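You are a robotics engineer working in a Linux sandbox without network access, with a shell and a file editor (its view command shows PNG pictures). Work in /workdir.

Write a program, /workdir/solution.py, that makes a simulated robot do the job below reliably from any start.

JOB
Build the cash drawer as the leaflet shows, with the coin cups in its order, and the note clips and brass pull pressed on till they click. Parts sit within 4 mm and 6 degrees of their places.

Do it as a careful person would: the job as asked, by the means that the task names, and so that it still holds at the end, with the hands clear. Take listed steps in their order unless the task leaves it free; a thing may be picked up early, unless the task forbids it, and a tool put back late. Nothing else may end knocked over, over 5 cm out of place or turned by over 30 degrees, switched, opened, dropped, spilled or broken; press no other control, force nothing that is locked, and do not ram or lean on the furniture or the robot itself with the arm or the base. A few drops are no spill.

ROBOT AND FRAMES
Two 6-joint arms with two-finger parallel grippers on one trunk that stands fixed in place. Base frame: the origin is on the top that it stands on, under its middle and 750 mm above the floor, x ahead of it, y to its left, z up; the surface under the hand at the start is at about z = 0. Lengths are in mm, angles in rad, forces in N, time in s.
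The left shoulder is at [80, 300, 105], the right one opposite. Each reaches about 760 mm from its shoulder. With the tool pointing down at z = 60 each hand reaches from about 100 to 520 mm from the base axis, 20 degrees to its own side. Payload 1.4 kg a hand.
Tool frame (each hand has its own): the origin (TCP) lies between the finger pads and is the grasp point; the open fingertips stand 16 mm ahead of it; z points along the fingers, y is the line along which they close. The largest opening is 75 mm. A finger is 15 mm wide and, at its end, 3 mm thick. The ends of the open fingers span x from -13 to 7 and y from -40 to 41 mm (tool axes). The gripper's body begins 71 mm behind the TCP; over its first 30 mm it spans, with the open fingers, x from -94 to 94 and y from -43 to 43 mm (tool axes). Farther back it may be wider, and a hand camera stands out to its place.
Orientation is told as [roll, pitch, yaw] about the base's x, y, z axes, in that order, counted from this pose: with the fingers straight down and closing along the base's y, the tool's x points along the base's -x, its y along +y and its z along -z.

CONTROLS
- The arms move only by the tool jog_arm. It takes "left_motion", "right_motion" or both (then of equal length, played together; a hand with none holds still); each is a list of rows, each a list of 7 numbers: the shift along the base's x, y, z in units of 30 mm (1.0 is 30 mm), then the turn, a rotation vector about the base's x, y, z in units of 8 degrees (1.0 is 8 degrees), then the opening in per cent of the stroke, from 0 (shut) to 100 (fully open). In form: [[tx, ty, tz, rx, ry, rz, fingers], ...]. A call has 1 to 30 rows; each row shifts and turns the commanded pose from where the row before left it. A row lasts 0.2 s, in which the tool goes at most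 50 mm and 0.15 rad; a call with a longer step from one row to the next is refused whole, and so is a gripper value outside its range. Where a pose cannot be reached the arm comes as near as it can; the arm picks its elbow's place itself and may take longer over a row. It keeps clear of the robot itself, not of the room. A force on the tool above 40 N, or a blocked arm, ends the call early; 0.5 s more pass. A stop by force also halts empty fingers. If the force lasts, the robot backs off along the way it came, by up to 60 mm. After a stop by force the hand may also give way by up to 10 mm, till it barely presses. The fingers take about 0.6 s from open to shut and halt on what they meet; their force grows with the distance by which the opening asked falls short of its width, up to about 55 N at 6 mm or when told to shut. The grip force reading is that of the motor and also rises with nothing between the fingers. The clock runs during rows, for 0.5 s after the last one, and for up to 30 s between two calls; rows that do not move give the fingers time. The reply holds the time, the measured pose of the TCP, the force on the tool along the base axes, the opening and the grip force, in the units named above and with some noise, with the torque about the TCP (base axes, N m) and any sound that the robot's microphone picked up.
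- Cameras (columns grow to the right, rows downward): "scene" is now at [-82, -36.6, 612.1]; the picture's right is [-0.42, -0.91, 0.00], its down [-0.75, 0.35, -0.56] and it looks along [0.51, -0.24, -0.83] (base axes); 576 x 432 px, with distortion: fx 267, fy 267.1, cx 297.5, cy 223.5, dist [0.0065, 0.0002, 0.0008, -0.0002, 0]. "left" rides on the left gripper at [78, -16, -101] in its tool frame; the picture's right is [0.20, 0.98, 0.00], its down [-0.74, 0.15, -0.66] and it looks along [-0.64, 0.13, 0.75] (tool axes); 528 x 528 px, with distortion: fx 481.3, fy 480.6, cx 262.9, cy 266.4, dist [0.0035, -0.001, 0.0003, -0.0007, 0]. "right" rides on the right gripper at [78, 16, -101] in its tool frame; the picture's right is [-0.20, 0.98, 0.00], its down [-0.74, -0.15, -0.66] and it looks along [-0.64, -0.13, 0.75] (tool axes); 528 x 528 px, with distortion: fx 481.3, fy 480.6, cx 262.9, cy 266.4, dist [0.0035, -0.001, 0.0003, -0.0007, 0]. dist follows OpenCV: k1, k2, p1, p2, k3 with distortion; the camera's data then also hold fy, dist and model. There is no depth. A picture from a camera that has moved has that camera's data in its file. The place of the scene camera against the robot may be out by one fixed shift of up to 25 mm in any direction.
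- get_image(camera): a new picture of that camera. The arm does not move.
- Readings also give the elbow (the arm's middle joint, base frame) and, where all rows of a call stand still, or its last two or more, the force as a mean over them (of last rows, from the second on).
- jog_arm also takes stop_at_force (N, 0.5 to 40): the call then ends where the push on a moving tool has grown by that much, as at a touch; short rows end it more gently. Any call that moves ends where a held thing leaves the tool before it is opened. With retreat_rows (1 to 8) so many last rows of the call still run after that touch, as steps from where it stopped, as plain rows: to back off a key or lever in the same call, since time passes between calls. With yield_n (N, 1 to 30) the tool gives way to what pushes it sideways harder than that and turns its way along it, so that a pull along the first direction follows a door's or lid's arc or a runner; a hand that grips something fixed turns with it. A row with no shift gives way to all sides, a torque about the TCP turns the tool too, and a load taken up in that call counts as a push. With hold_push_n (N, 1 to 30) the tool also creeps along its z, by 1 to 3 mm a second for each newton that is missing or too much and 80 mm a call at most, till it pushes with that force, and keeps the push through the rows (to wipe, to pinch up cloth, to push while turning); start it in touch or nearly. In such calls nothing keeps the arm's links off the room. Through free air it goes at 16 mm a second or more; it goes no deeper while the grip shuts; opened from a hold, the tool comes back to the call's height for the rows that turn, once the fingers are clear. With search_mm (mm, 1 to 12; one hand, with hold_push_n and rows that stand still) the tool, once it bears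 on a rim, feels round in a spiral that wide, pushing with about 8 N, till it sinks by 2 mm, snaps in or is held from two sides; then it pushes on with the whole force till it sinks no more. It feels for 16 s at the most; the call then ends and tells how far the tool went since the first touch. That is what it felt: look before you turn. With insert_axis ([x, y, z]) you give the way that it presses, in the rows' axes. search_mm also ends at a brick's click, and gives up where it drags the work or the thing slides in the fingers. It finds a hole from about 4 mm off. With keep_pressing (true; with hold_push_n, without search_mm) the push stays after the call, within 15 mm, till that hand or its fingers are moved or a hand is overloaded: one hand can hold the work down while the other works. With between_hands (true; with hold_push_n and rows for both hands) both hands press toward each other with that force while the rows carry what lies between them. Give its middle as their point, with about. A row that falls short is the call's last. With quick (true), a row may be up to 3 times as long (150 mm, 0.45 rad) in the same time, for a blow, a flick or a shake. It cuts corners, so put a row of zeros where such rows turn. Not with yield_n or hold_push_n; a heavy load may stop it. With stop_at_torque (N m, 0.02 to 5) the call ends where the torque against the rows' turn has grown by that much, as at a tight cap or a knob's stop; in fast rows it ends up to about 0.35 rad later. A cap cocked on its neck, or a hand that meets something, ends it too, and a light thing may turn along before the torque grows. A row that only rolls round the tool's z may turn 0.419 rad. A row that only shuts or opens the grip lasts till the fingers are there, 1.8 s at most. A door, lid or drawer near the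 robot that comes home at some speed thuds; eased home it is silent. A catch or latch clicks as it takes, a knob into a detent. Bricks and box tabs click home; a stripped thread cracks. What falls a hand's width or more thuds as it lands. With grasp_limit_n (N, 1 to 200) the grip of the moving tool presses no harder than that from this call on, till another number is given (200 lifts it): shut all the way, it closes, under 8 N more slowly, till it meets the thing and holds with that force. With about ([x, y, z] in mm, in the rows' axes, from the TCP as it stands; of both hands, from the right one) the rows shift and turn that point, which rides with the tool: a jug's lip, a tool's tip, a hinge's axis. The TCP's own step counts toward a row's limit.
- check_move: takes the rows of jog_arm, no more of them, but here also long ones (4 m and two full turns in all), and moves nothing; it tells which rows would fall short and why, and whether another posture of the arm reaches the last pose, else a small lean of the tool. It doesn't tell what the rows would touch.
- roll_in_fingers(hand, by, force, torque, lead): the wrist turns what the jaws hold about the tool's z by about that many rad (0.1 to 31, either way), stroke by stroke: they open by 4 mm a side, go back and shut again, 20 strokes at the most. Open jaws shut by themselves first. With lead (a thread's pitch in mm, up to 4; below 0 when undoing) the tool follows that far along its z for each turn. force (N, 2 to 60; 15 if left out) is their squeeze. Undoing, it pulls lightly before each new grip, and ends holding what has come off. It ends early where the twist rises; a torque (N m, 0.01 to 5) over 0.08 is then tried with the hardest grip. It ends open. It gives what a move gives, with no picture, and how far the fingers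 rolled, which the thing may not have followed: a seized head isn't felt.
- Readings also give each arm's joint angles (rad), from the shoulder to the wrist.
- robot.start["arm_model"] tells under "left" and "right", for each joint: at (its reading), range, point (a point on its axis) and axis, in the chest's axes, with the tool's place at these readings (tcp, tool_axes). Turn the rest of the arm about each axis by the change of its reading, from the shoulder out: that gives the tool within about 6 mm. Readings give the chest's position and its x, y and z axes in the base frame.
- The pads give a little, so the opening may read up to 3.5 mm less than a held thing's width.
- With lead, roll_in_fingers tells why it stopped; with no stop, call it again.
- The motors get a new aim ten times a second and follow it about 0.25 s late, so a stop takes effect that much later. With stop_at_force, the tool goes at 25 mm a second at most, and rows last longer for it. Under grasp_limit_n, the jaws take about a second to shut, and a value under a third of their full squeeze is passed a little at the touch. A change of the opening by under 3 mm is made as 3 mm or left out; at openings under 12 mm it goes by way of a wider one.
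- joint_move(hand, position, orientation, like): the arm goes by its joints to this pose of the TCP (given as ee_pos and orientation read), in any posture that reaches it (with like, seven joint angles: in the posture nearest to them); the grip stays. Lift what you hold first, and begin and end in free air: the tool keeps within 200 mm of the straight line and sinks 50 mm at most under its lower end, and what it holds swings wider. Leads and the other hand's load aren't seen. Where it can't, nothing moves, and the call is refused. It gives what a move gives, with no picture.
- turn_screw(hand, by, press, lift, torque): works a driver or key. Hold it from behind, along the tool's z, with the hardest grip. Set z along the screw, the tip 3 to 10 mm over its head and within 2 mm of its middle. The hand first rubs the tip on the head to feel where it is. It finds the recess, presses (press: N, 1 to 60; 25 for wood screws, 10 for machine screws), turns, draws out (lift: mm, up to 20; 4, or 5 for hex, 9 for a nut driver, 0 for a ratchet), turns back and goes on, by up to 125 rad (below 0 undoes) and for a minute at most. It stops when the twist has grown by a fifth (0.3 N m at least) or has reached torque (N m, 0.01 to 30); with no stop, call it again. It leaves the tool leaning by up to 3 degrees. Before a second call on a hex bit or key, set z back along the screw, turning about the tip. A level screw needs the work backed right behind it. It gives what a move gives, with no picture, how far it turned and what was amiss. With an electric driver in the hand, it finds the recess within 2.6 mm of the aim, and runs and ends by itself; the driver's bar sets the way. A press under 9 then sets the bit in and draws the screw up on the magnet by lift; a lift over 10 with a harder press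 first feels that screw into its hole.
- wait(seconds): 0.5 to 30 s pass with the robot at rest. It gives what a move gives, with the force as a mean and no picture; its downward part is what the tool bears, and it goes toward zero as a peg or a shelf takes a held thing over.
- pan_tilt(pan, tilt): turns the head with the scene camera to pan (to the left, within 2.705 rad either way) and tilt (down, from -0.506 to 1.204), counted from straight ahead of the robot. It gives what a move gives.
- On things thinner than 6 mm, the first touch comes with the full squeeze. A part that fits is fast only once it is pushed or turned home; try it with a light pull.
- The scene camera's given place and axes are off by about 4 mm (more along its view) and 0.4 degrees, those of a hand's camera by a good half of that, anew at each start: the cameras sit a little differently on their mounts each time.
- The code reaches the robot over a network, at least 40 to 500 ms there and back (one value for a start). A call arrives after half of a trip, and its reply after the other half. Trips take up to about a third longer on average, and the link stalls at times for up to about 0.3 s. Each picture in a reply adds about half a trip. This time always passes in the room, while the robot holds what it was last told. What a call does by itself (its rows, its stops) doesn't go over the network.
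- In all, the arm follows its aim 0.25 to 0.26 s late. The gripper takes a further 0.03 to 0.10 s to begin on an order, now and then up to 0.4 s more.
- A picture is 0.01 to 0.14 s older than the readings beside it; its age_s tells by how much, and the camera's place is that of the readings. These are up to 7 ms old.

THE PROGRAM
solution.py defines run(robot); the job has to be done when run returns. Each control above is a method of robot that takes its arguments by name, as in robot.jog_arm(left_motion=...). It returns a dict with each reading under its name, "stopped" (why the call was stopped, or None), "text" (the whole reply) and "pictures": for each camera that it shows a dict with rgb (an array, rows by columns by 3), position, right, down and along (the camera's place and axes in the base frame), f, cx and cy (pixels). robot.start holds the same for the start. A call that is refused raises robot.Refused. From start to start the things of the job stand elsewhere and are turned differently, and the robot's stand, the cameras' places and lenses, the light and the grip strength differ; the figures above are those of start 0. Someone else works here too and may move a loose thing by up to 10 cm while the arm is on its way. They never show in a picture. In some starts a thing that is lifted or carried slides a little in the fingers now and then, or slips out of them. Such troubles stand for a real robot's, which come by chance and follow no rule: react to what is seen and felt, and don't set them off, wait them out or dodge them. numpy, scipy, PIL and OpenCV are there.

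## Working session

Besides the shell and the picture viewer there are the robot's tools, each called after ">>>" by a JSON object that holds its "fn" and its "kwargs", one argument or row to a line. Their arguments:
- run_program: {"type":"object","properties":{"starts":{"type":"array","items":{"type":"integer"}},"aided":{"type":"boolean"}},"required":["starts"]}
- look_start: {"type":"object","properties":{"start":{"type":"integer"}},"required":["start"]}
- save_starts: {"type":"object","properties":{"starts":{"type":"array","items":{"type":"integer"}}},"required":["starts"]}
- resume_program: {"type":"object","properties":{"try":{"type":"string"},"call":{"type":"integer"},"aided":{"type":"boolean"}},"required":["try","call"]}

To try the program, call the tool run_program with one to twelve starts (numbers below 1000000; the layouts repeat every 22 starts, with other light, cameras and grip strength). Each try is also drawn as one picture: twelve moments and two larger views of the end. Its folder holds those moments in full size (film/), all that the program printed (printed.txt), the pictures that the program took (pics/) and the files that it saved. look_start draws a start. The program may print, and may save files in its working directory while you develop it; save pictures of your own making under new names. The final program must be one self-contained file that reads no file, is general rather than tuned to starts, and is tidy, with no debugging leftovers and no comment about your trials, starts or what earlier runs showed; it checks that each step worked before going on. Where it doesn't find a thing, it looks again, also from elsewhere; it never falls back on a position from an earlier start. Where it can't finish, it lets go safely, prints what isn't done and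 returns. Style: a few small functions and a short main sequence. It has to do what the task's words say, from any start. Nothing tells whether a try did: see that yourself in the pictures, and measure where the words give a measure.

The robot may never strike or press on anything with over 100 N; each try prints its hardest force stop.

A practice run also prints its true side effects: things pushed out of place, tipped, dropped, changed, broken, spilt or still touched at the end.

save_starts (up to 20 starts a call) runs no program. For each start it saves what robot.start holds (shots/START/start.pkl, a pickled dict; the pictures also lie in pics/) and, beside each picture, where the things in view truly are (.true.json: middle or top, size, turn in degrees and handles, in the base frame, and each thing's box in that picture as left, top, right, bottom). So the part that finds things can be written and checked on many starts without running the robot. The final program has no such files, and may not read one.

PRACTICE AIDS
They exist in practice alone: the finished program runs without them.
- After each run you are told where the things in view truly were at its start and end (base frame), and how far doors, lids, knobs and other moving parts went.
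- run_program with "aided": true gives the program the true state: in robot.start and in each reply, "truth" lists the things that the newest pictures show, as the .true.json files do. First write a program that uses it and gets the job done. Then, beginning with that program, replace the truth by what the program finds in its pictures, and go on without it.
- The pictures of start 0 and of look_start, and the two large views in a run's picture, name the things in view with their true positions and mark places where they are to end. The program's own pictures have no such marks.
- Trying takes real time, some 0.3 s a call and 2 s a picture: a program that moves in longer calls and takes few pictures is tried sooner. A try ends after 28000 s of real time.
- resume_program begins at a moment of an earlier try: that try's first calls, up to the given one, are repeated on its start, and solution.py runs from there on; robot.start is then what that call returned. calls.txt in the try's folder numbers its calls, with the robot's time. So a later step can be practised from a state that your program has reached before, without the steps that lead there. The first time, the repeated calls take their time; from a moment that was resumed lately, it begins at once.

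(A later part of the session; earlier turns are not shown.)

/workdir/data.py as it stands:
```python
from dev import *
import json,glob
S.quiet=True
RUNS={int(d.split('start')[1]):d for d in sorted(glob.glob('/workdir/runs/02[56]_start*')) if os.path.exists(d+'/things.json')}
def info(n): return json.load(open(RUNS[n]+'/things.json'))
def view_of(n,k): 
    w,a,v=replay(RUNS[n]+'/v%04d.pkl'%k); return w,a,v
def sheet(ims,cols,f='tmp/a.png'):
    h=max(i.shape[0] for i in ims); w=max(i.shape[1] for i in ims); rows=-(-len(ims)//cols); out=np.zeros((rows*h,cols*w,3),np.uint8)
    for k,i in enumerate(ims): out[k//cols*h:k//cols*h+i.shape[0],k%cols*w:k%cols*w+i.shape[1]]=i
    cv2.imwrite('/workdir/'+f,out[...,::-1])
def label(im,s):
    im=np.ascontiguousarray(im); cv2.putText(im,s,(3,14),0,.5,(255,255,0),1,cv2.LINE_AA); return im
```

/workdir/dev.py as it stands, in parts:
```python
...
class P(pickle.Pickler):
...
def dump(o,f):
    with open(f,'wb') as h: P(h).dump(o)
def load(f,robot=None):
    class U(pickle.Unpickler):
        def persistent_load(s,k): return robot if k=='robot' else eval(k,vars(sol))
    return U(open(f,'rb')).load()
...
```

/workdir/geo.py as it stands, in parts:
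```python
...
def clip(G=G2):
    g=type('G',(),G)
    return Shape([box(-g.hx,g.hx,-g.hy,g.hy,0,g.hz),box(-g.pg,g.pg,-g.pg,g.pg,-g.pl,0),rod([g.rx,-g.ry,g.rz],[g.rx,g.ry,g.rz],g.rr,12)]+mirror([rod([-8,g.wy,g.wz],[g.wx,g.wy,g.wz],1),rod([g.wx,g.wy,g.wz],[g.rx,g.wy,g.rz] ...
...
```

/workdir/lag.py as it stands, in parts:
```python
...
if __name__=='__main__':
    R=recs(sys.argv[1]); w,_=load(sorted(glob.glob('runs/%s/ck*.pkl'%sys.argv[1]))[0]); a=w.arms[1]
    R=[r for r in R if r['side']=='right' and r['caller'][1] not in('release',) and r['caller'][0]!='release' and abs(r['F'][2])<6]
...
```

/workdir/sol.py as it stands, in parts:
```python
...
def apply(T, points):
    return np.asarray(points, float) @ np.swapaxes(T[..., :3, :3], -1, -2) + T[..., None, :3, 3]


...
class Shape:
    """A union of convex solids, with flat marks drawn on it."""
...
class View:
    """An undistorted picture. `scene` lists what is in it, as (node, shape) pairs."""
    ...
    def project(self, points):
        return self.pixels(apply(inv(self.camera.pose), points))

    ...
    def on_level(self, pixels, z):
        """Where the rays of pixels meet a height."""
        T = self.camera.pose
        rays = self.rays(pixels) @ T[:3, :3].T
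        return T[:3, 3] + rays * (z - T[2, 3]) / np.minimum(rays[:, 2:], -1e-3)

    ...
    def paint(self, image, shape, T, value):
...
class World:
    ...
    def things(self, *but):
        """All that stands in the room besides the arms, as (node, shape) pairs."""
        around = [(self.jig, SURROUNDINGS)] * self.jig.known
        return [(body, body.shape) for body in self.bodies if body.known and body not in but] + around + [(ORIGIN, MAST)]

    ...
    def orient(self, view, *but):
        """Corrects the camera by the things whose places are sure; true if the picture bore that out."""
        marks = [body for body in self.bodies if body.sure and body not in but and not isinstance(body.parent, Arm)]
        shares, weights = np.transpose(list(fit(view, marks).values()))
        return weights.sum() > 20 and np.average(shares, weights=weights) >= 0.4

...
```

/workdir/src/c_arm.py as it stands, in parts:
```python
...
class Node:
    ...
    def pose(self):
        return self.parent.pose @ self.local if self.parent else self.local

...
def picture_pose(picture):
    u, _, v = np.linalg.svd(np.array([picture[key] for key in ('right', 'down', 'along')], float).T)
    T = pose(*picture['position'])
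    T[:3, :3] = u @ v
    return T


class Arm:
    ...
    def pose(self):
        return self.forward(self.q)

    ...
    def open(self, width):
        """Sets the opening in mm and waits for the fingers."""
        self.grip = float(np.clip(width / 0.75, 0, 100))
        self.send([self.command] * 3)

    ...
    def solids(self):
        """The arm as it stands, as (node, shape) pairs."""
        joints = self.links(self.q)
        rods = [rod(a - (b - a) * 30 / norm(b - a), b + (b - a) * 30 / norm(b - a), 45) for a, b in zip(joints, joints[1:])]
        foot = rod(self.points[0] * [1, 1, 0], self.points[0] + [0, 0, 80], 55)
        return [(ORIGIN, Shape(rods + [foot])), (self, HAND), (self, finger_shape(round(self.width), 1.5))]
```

View /workdir/tmp/a.png

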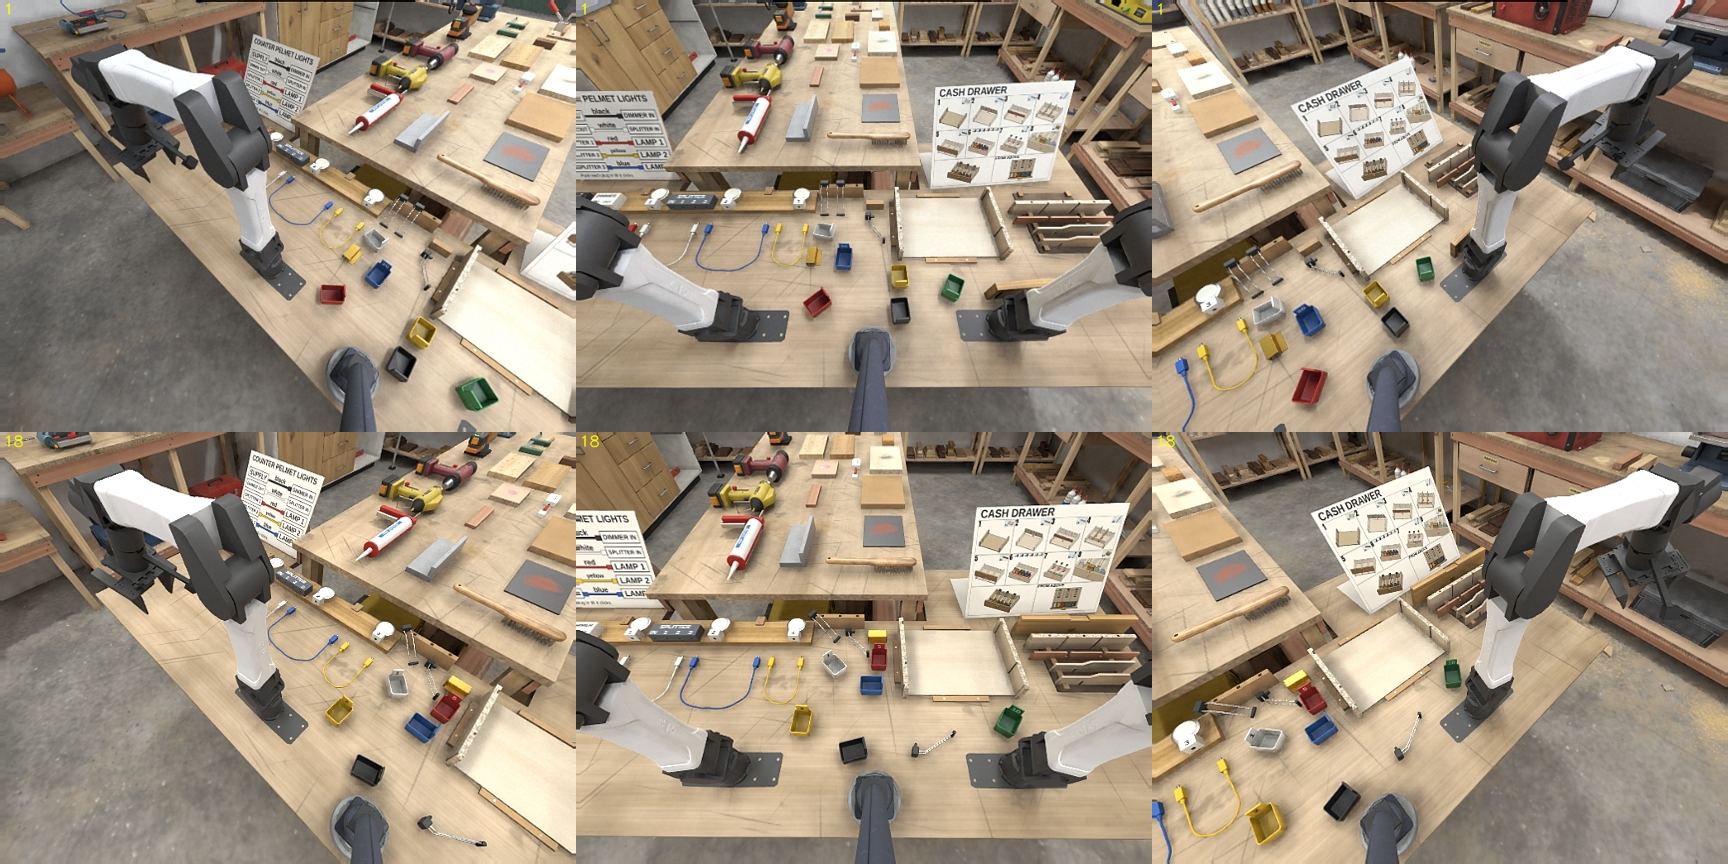

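```bash
cd /workdir && python - <<'E'
from data import *
ims=[]
for n in RUNS:
    for k,t in info(n)['looks']:
        c=t['centre']
        if ('clip' in t['name'] and not(c[2]==34) and n in(1,11,14,18)) or ('pull' in t['name'] and n in(0,13,14,17,18)) or 'front' in t['name']:
            w,a,v=view_of(n,k); u=v.project(np.array([c],float))[0].astype(int); r=150; u=np.clip(u,r,528-r)
            ims.append(label(v.rgb[u[1]-r:u[1]+r,u[0]-r:u[0]+r][::-1,::-1],'%d/%d %s'%(n,k,t['name'][-5:])))
sheet(ims,5)
E
```

```text
(no output)
```

View /workdir/tmp/a.png

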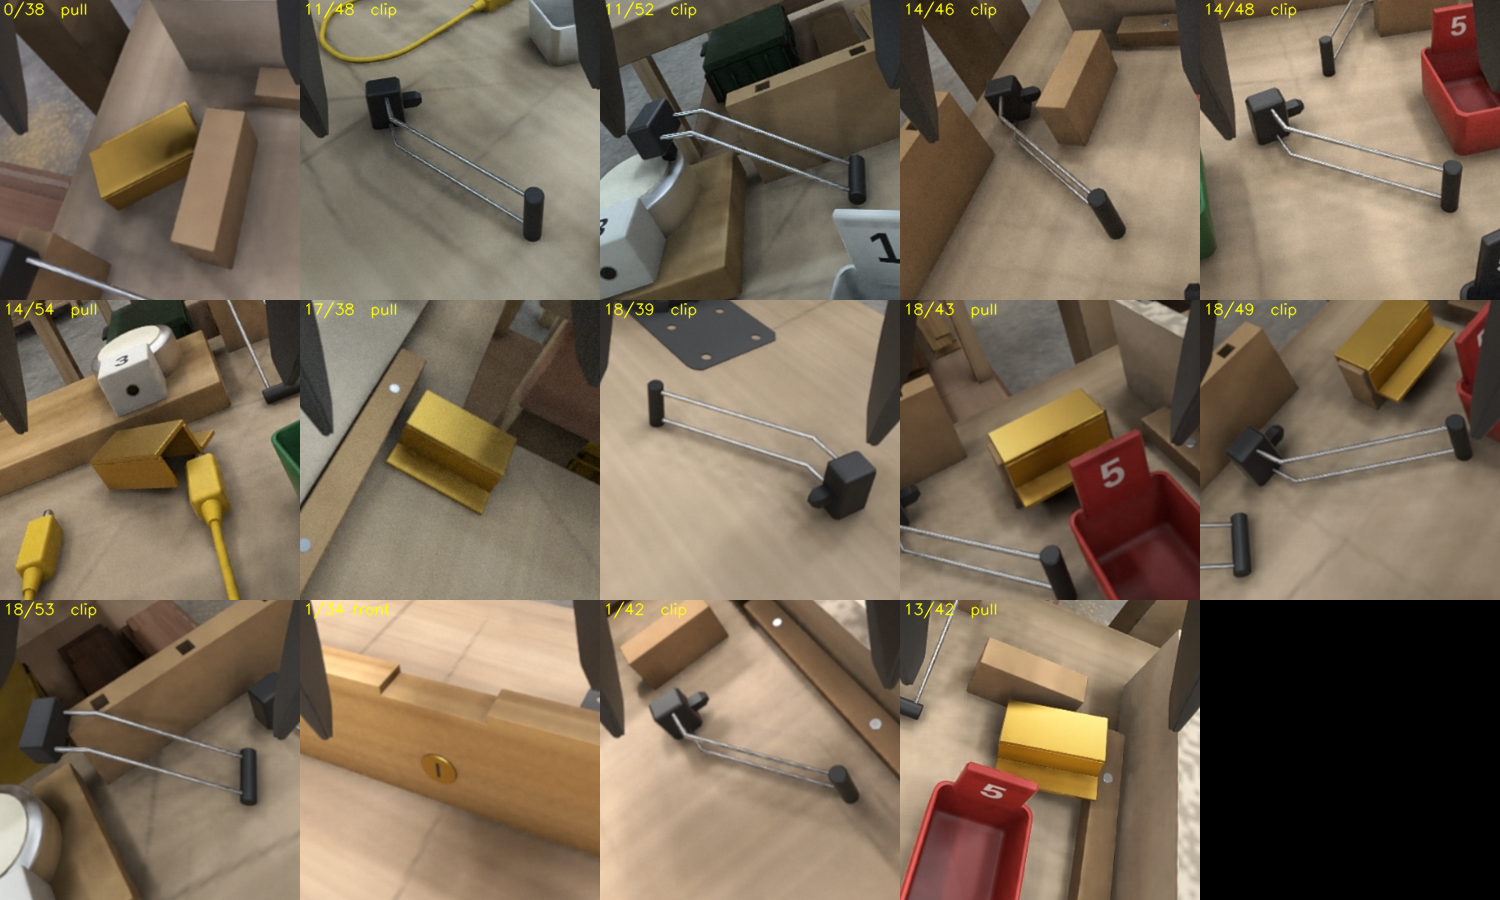

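```bash
cd /workdir && python - <<'E'
from data import *
def head(n,which=0):
    w,_=load(glob.glob(RUNS[n]+'/ck*.pkl')[0]); _,_,pic=load(RUNS[n]+'/v%04d.pkl'%info(n)['heads'][which]); pic['rgb']=cv2.imdecode(pic['rgb'],1)
    w.head.base=picture_pose(pic); v=View(pic,w.head,[(b,b.shape) for b in w.bodies if b.known]); ok=w.orient(v); return w,v
def ortho(w,v,P):
    uv=v.project(apply(w.jig.pose,P.reshape(-1,3))).reshape(*P.shape[:2],2).astype(np.float32); return cv2.remap(v.rgb,uv,None,cv2.INTER_CUBIC)
ims=[]
for n in (13,7):
    w,v=head(n); X,Y=np.meshgrid(np.arange(260,-460,-1.25),np.arange(700,-400,-1.25),indexing='ij'); im=ortho(w,v,np.stack([X,Y,0*X],-1))
    for x in range(-400,261,100): im[int((260-x)/1.25),::4]=(0,255,0); cv2.putText(im,str(x),(0,int((260-x)/1.25)),0,.4,(255,255,255))
    for y in range(-300,700,100): im[::4,int((700-y)/1.25)]=(0,255,0); cv2.putText(im,str(y),(int((700-y)/1.25),10),0,.4,(255,255,255))
    ims.append(im)
row=[]
for n in (13,6,7):
    w,v=head(n,2 if n!=7 else 0); Z,Y=np.meshgrid(np.arange(330,-20,-1.),np.arange(60,-520,-1.),indexing='ij'); im=ortho(w,v,np.stack([200+.3*Z,Y,Z],-1))
    for z in range(0,330,50): im[330-z,::4]=(0,255,0); cv2.putText(im,str(z),(0,330-z),0,.4,(255,0,0))
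    for y in range(-500,60,50): im[::4,60-y]=(0,255,0); cv2.putText(im,str(y),(60-y,10),0,.35,(255,0,0))
    row.append(im)
top=np.hstack(ims); bot=np.hstack(row); bot=np.pad(bot,((0,0),(0,top.shape[1]-bot.shape[1]),(0,0))); cv2.imwrite('tmp/a.png',np.vstack([top,bot])[...,::-1])
E
```

```text
(no output)
```

View /workdir/tmp/a.png

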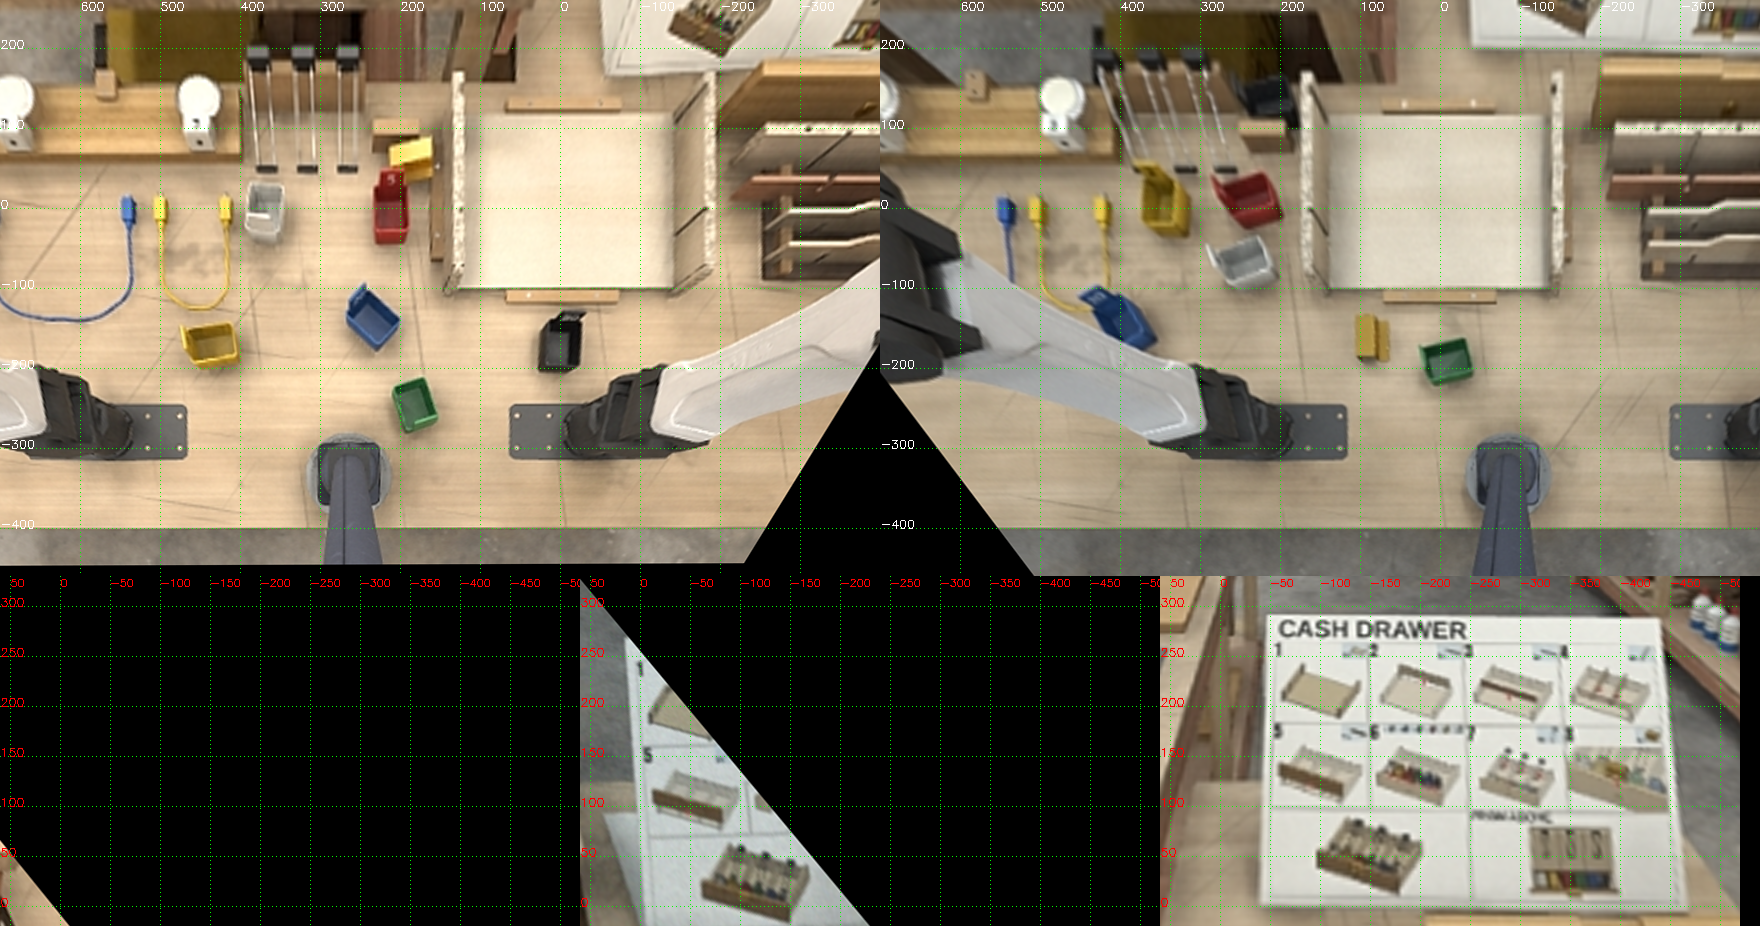

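```bash
cd /workdir && cat >> data.py <<'E'
def head(n,which=0):
    w,_=load(glob.glob(RUNS[n]+'/ck*.pkl')[0]); _,_,pic=load(RUNS[n]+'/v%04d.pkl'%info(n)['heads'][which]); pic['rgb']=cv2.imdecode(pic['rgb'],1)
    w.head.base=picture_pose(pic); v=View(pic,w.head,[(b,b.shape) for b in w.bodies if b.known]); ok=w.orient(v); return w,v
E
python - <<'E'
from data import *
from scipy.optimize import least_squares
ims=[]
for n in sorted(RUNS):
    w,v=head(n,0)
    c=v.project(apply(w.jig.pose,[[260,-250,170]]))[0].astype(int)
    g=v.rgb.min(2); th=np.percentile(g[c[1]-30:c[1]+30,c[0]-40:c[0]+40],80)*.85
    m=cv2.morphologyEx((g>th).astype(np.uint8),cv2.MORPH_CLOSE,np.ones((3,3))); k,lab=cv2.connectedComponents(m)
    win=lab[c[1]-30:c[1]+30,c[0]-40:c[0]+40]; l=np.bincount(win[win>0]).argmax()
    ims.append(label(cv2.resize(v.rgb[max(0,c[1]-85):c[1]+85,c[0]-120:c[0]+120],None,fx=1.5,fy=1.5,interpolation=cv2.INTER_CUBIC),'%d %d'%(n,w.jig.pose[1,3])))
sheet(ims,4)
E
```

```text
(no output)
```

View /workdir/tmp/a.png

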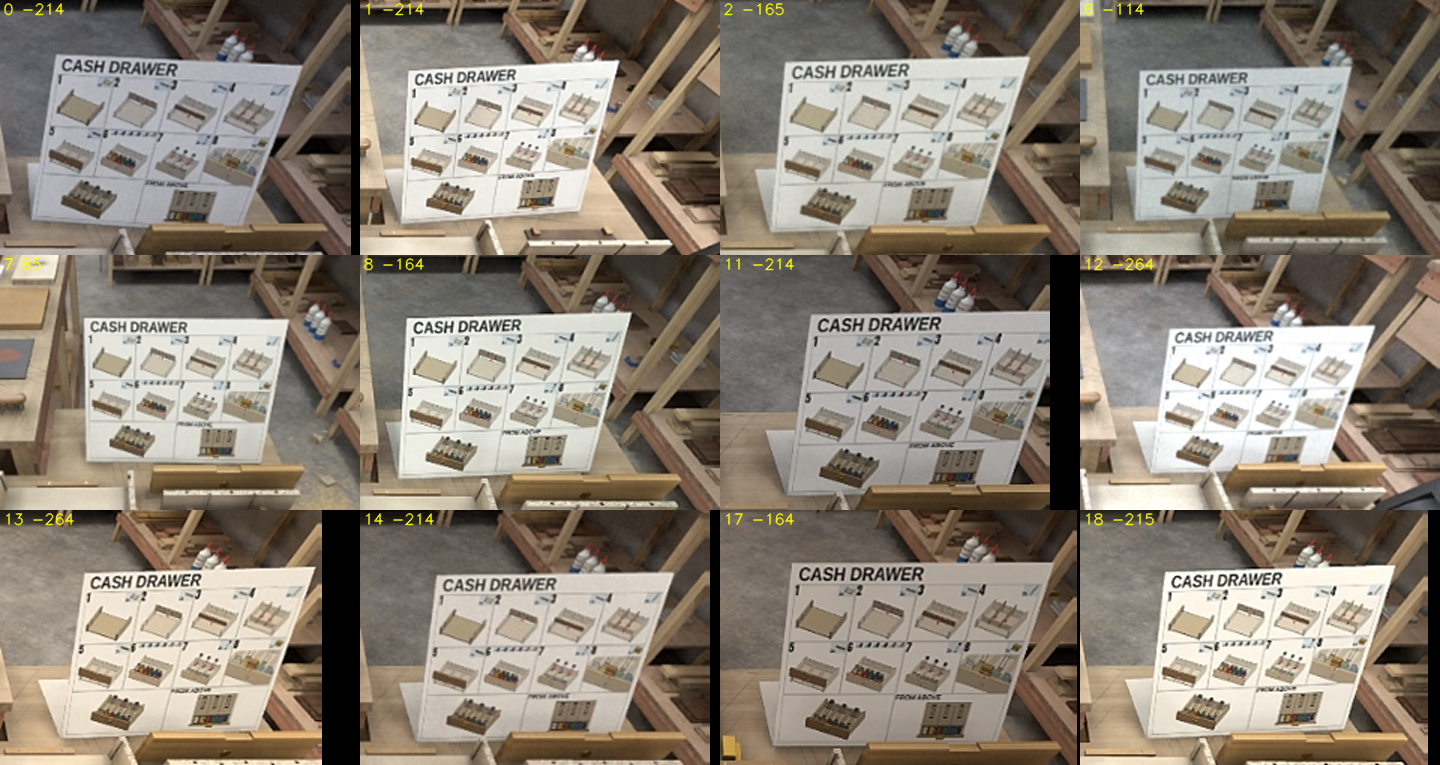

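```bash
cd /workdir && python - <<'E'
from data import *
from scipy.optimize import least_squares
C={1:((360,0),[(407,70),(619,61),(401,224),(579,211)]),7:((0,255),[(84,319),(288,320),(86,461),(263,463)]),8:((360,255),[(406,319),(631,313),(399,478),(591,471)]),
13:((0,510),[(85,574),(316,567),(71,744)]),18:((1080,510),[(1164,572),(1394,566),(1148,738)]),0:((0,0),[(56,55),(300,65),(31,220)]),17:((720,510),[(792,563),(1046,565),(776,745)])}
V={}
for n,(o,pts) in C.items():
    w,v=head(n); c=v.project(apply(w.jig.pose,[[260,-250,170]]))[0].astype(int); V[n]=(w,v,(np.array(pts)-o+.5)/1.5-.5+[c[0]-120,max(0,c[1]-85)])
def res(p):
    W,H,t=p[:3]; r=[]
    for k,(w,v,px) in enumerate(V.values()):
        x,y,a=p[3+3*k:6+3*k]; P=apply(w.jig.pose@pose(x,y,yaw=a)@pose(pitch=t),[[0,W/2,H],[0,-W/2,H],[0,W/2,0],[0,-W/2,0]])
        r+=list((v.project(P)[:len(px)]-px).ravel())
    return r
s=least_squares(res,[420,297,17]+[200,-250,0]*len(V)); print(s.x[:3],np.std(s.fun)); print(dict(zip(V,s.x[3:].reshape(-1,3).round(1).tolist())))
W,H,t=s.x[:3]; ims=[]
for k,n in enumerate(V):
    if n not in(1,8,0): continue
    w,v,_=V[n]; x,y,a=s.x[3+3*k:6+3*k]; Z,Y=np.meshgrid(np.arange(320,-10,-.8),np.arange(220,-220,-.8),indexing='ij')
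    uv=v.project(apply(w.jig.pose@pose(x,y,yaw=a)@pose(pitch=t),np.stack([0*Z,Y,Z],-1).reshape(-1,3))).reshape(*Z.shape,2).astype(np.float32); im=cv2.remap(v.rgb,uv,None,cv2.INTER_CUBIC)
    for z in range(0,320,50): im[int((320-z)/.8),::5]=(0,255,0); cv2.putText(im,str(z),(0,int((320-z)/.8)),0,.4,(255,0,0))
    for y in range(-200,201,50): im[::5,int((220-y)/.8)]=(0,255,0); cv2.putText(im,str(y),(int((220-y)/.8),10),0,.35,(255,0,0))
    ims.append(im)
sheet(ims,3)
E
```

```text
[427.05 303.88  32.31] 0.81324679775904
{1: [176.8, -193.8, 4.6], 7: [195.5, -254.7, -1.2], 8: [179.9, -203.8, 3.1], 13: [170.1, -283.6, 4.6], 18: [180.0, -280.6, 3.6], 0: [176.0, -209.4, -5.4], 17: [178.0, -271.8, 0.9]}
```

View /workdir/tmp/a.png

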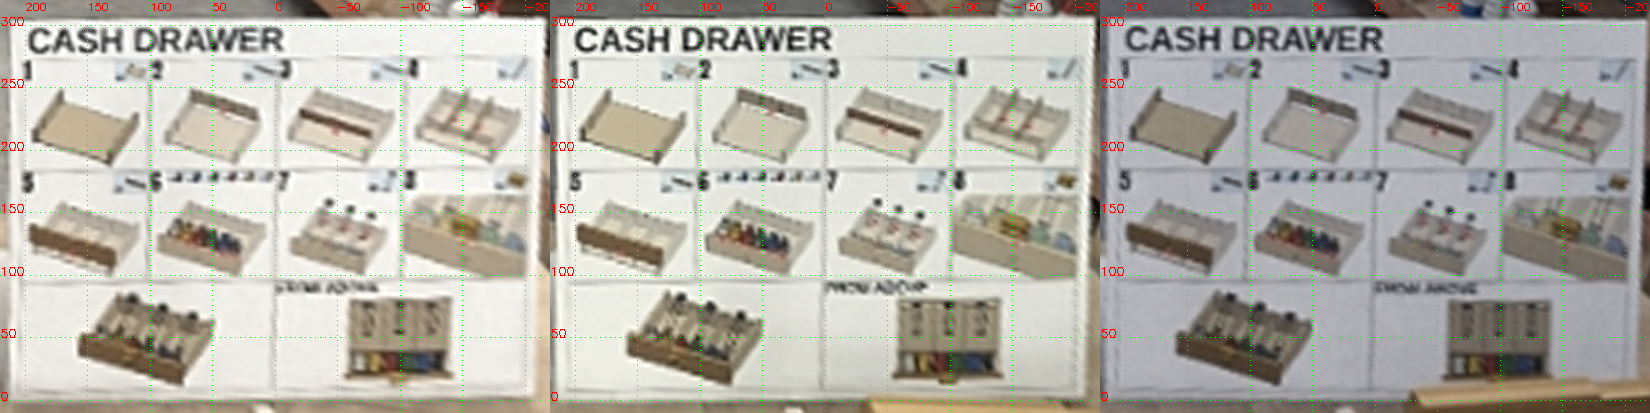

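```bash
cd /workdir && python - <<'E'
from data import *
import collections
def table_colour(w,v):
    m=v.open.copy()
    for n,s in w.things(): v.paint(m,s,n.pose,0)
    px=np.argwhere(m[::4,::4])[:,::-1]*4; P=apply(inv(w.jig.pose),v.on_level(px,0)); ok=(P[:,0]<140)&(P[:,0]>-390)&(np.abs(P[:,1])<700)
    return np.median(v.colour[px[ok,1],px[ok,0]],0),v.colour[px[ok,1],px[ok,0]]
D=collections.defaultdict(list)
for n in sorted(RUNS):
    w,v=head(n); views=[('H',w,v)]
    for k,t in info(n)['looks']:
        w2,a,v2=view_of(n,k); views.append(('h',w2,v2))
    T=info(n)['things']
    for tag,w,v in views:
        tc,all_=table_colour(w,v); D[tag,'table'].append((all_-tc)[::20]); D[tag,'tc'].append(tc[None])
        for b in w.cups+[w.pull]+w.clips:
            shape=Shape(b.shape.solids[:1]) if b.kind is CLIP else b.shape
            if b.kind is CLIP and b.pose[2,3]<45: continue
            m=cv2.erode(v.paint(np.zeros_like(v.open),shape,b.pose,1),np.ones((3,3) if tag=='H' else (13,13)))*v.open
            if m.sum()<(8 if tag=='H' else 400): continue
            c=v.colour[m>0]-tc; md=np.median(c,0)
            if b.kind is CUP:
                nm='red' if md[1]>.1 and md[2]>.2 else 'yellow' if md[1]>.2 else 'blue' if md[1]<-.65 else 'green' if md[2]<-.25 else 'white' if md[0]>-.6 else 'black'
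            else: nm=b.name
            D[tag,nm].append(c[np.random.randint(len(c),size=200)])
for k in sorted(D):
    c=np.vstack(D[k]); print(k,len(D[k]),*[np.percentile(c[:,j],[5,25,50,75,95]).round(2) for j in range(3)])
pickle.dump(dict(D),open('tmp/colours.pkl','wb'))
cols=dict(table=(150,120,90),red=(255,0,0),yellow=(255,255,0),blue=(60,60,255),green=(0,255,0),white=(255,255,255),black=(120,120,120)); cols['brass pull']=(255,128,0); cols['note clip']=(255,0,255)
ims=[]
for i,j in (1,2),(0,1),(0,2):
    im=np.zeros((520,520,3),np.uint8)
    for nm,col in cols.items():
        c=np.vstack(D['h',nm]+D['H',nm]); c=c[np.random.randint(len(c),size=2500)]; u=np.clip((c[:,i]*130+290).astype(int),0,519); y=np.clip((260-c[:,j]*150).astype(int),0,519); im[y,u]=col
    im[260,::3]=im[::3,290]=90; ims.append(im)
sheet(ims,3)
E
```

```text
('H', 'black') 12 [-1.73 -1.52 -1.19 -0.9  -0.46] [-0.32 -0.26 -0.18 -0.08  0.02] [-0.02  0.01  0.03  0.05  0.08]
('H', 'blue') 12 [-1.21 -1.04 -0.81 -0.59 -0.36] [-1.18 -1.08 -0.88 -0.69 -0.43] [0.02 0.06 0.08 0.1  0.12]
('H', 'brass pull') 12 [-0.91 -0.55 -0.27  0.    0.2 ] [0.27 0.43 0.53 0.6  1.2 ] [-0.5  -0.29 -0.25 -0.2  -0.09]
('H', 'green') 12 [-1.34 -1.17 -0.92 -0.7  -0.38] [-0.46 -0.41 -0.3  -0.22 -0.1 ] [-0.74 -0.65 -0.53 -0.4  -0.26]
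('H', 'note clip') 27 [-1.35 -1.19 -0.8  -0.49 -0.31] [-0.26 -0.23 -0.18 -0.09  0.06] [-0.03  0.01  0.03  0.04  0.06]
('H', 'red') 12 [-1.31 -1.13 -0.91 -0.74 -0.48] [0.34 0.52 0.65 0.75 0.88] [0.26 0.4  0.5  0.61 0.68]
('H', 'table') 12 [-0.88 -0.13 -0.    0.07  0.14] [-0.25 -0.04  0.    0.02  0.04] [-0.02 -0.01 -0.    0.01  0.04]
('H', 'tc') 12 [4.92 5.02 5.08 5.19 5.27] [0.15 0.21 0.23 0.28 0.32] [-0.05 -0.04 -0.03 -0.02 -0.  ]
('H', 'white') 12 [-0.45 -0.31 -0.17 -0.04  0.18] [-0.23 -0.21 -0.19 -0.15 -0.09] [-0.01  0.01  0.01  0.02  0.03]
('H', 'yellow') 12 [-0.99 -0.77 -0.57 -0.39 -0.08] [0.37 0.61 0.83 0.98 1.17] [-0.64 -0.53 -0.44 -0.32 -0.19]
('h', 'black') 33 [-1.75 -1.52 -1.28 -1.05 -0.51] [-0.33 -0.29 -0.24 -0.11  0.  ] [-0.01  0.02  0.04  0.06  0.1 ]
('h', 'blue') 40 [-1.31 -1.05 -0.87 -0.68 -0.36] [-1.16 -1.09 -0.94 -0.76 -0.41] [0.02 0.05 0.07 0.09 0.12]
('h', 'brass pull') 34 [-0.99 -0.72 -0.5  -0.16  0.21] [0.15 0.48 0.6  0.83 1.13] [-0.43 -0.31 -0.27 -0.23  0.04]
('h', 'green') 37 [-1.37 -1.12 -0.91 -0.77 -0.43] [-0.46 -0.4  -0.3  -0.2  -0.07] [-0.7  -0.63 -0.54 -0.45 -0.21]
('h', 'note clip') 38 [-1.33 -1.15 -1.06 -0.62 -0.3 ] [-0.29 -0.25 -0.17 -0.12 -0.06] [0.   0.02 0.03 0.04 0.06]
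('h', 'red') 36 [-1.41 -1.16 -0.94 -0.79 -0.42] [0.34 0.6  0.7  0.77 0.85] [0.26 0.47 0.55 0.63 0.68]
('h', 'table') 105 [-0.57 -0.11  0.    0.07  0.18] [-0.14 -0.01  0.    0.01  0.04] [-0.02 -0.01 -0.    0.01  0.03]
('h', 'tc') 105 [4.86 4.99 5.07 5.16 5.25] [0.13 0.18 0.23 0.25 0.29] [-0.05 -0.05 -0.04 -0.02  0.  ]
('h', 'white') 43 [-0.59 -0.33 -0.17 -0.01  0.15] [-0.23 -0.21 -0.19 -0.11 -0.01] [-0.01  0.    0.01  0.02  0.03]
('h', 'yellow') 32 [-1.04 -0.82 -0.67 -0.52 -0.27] [0.63 0.82 0.93 1.   1.09] [-0.57 -0.53 -0.49 -0.42 -0.31]
```

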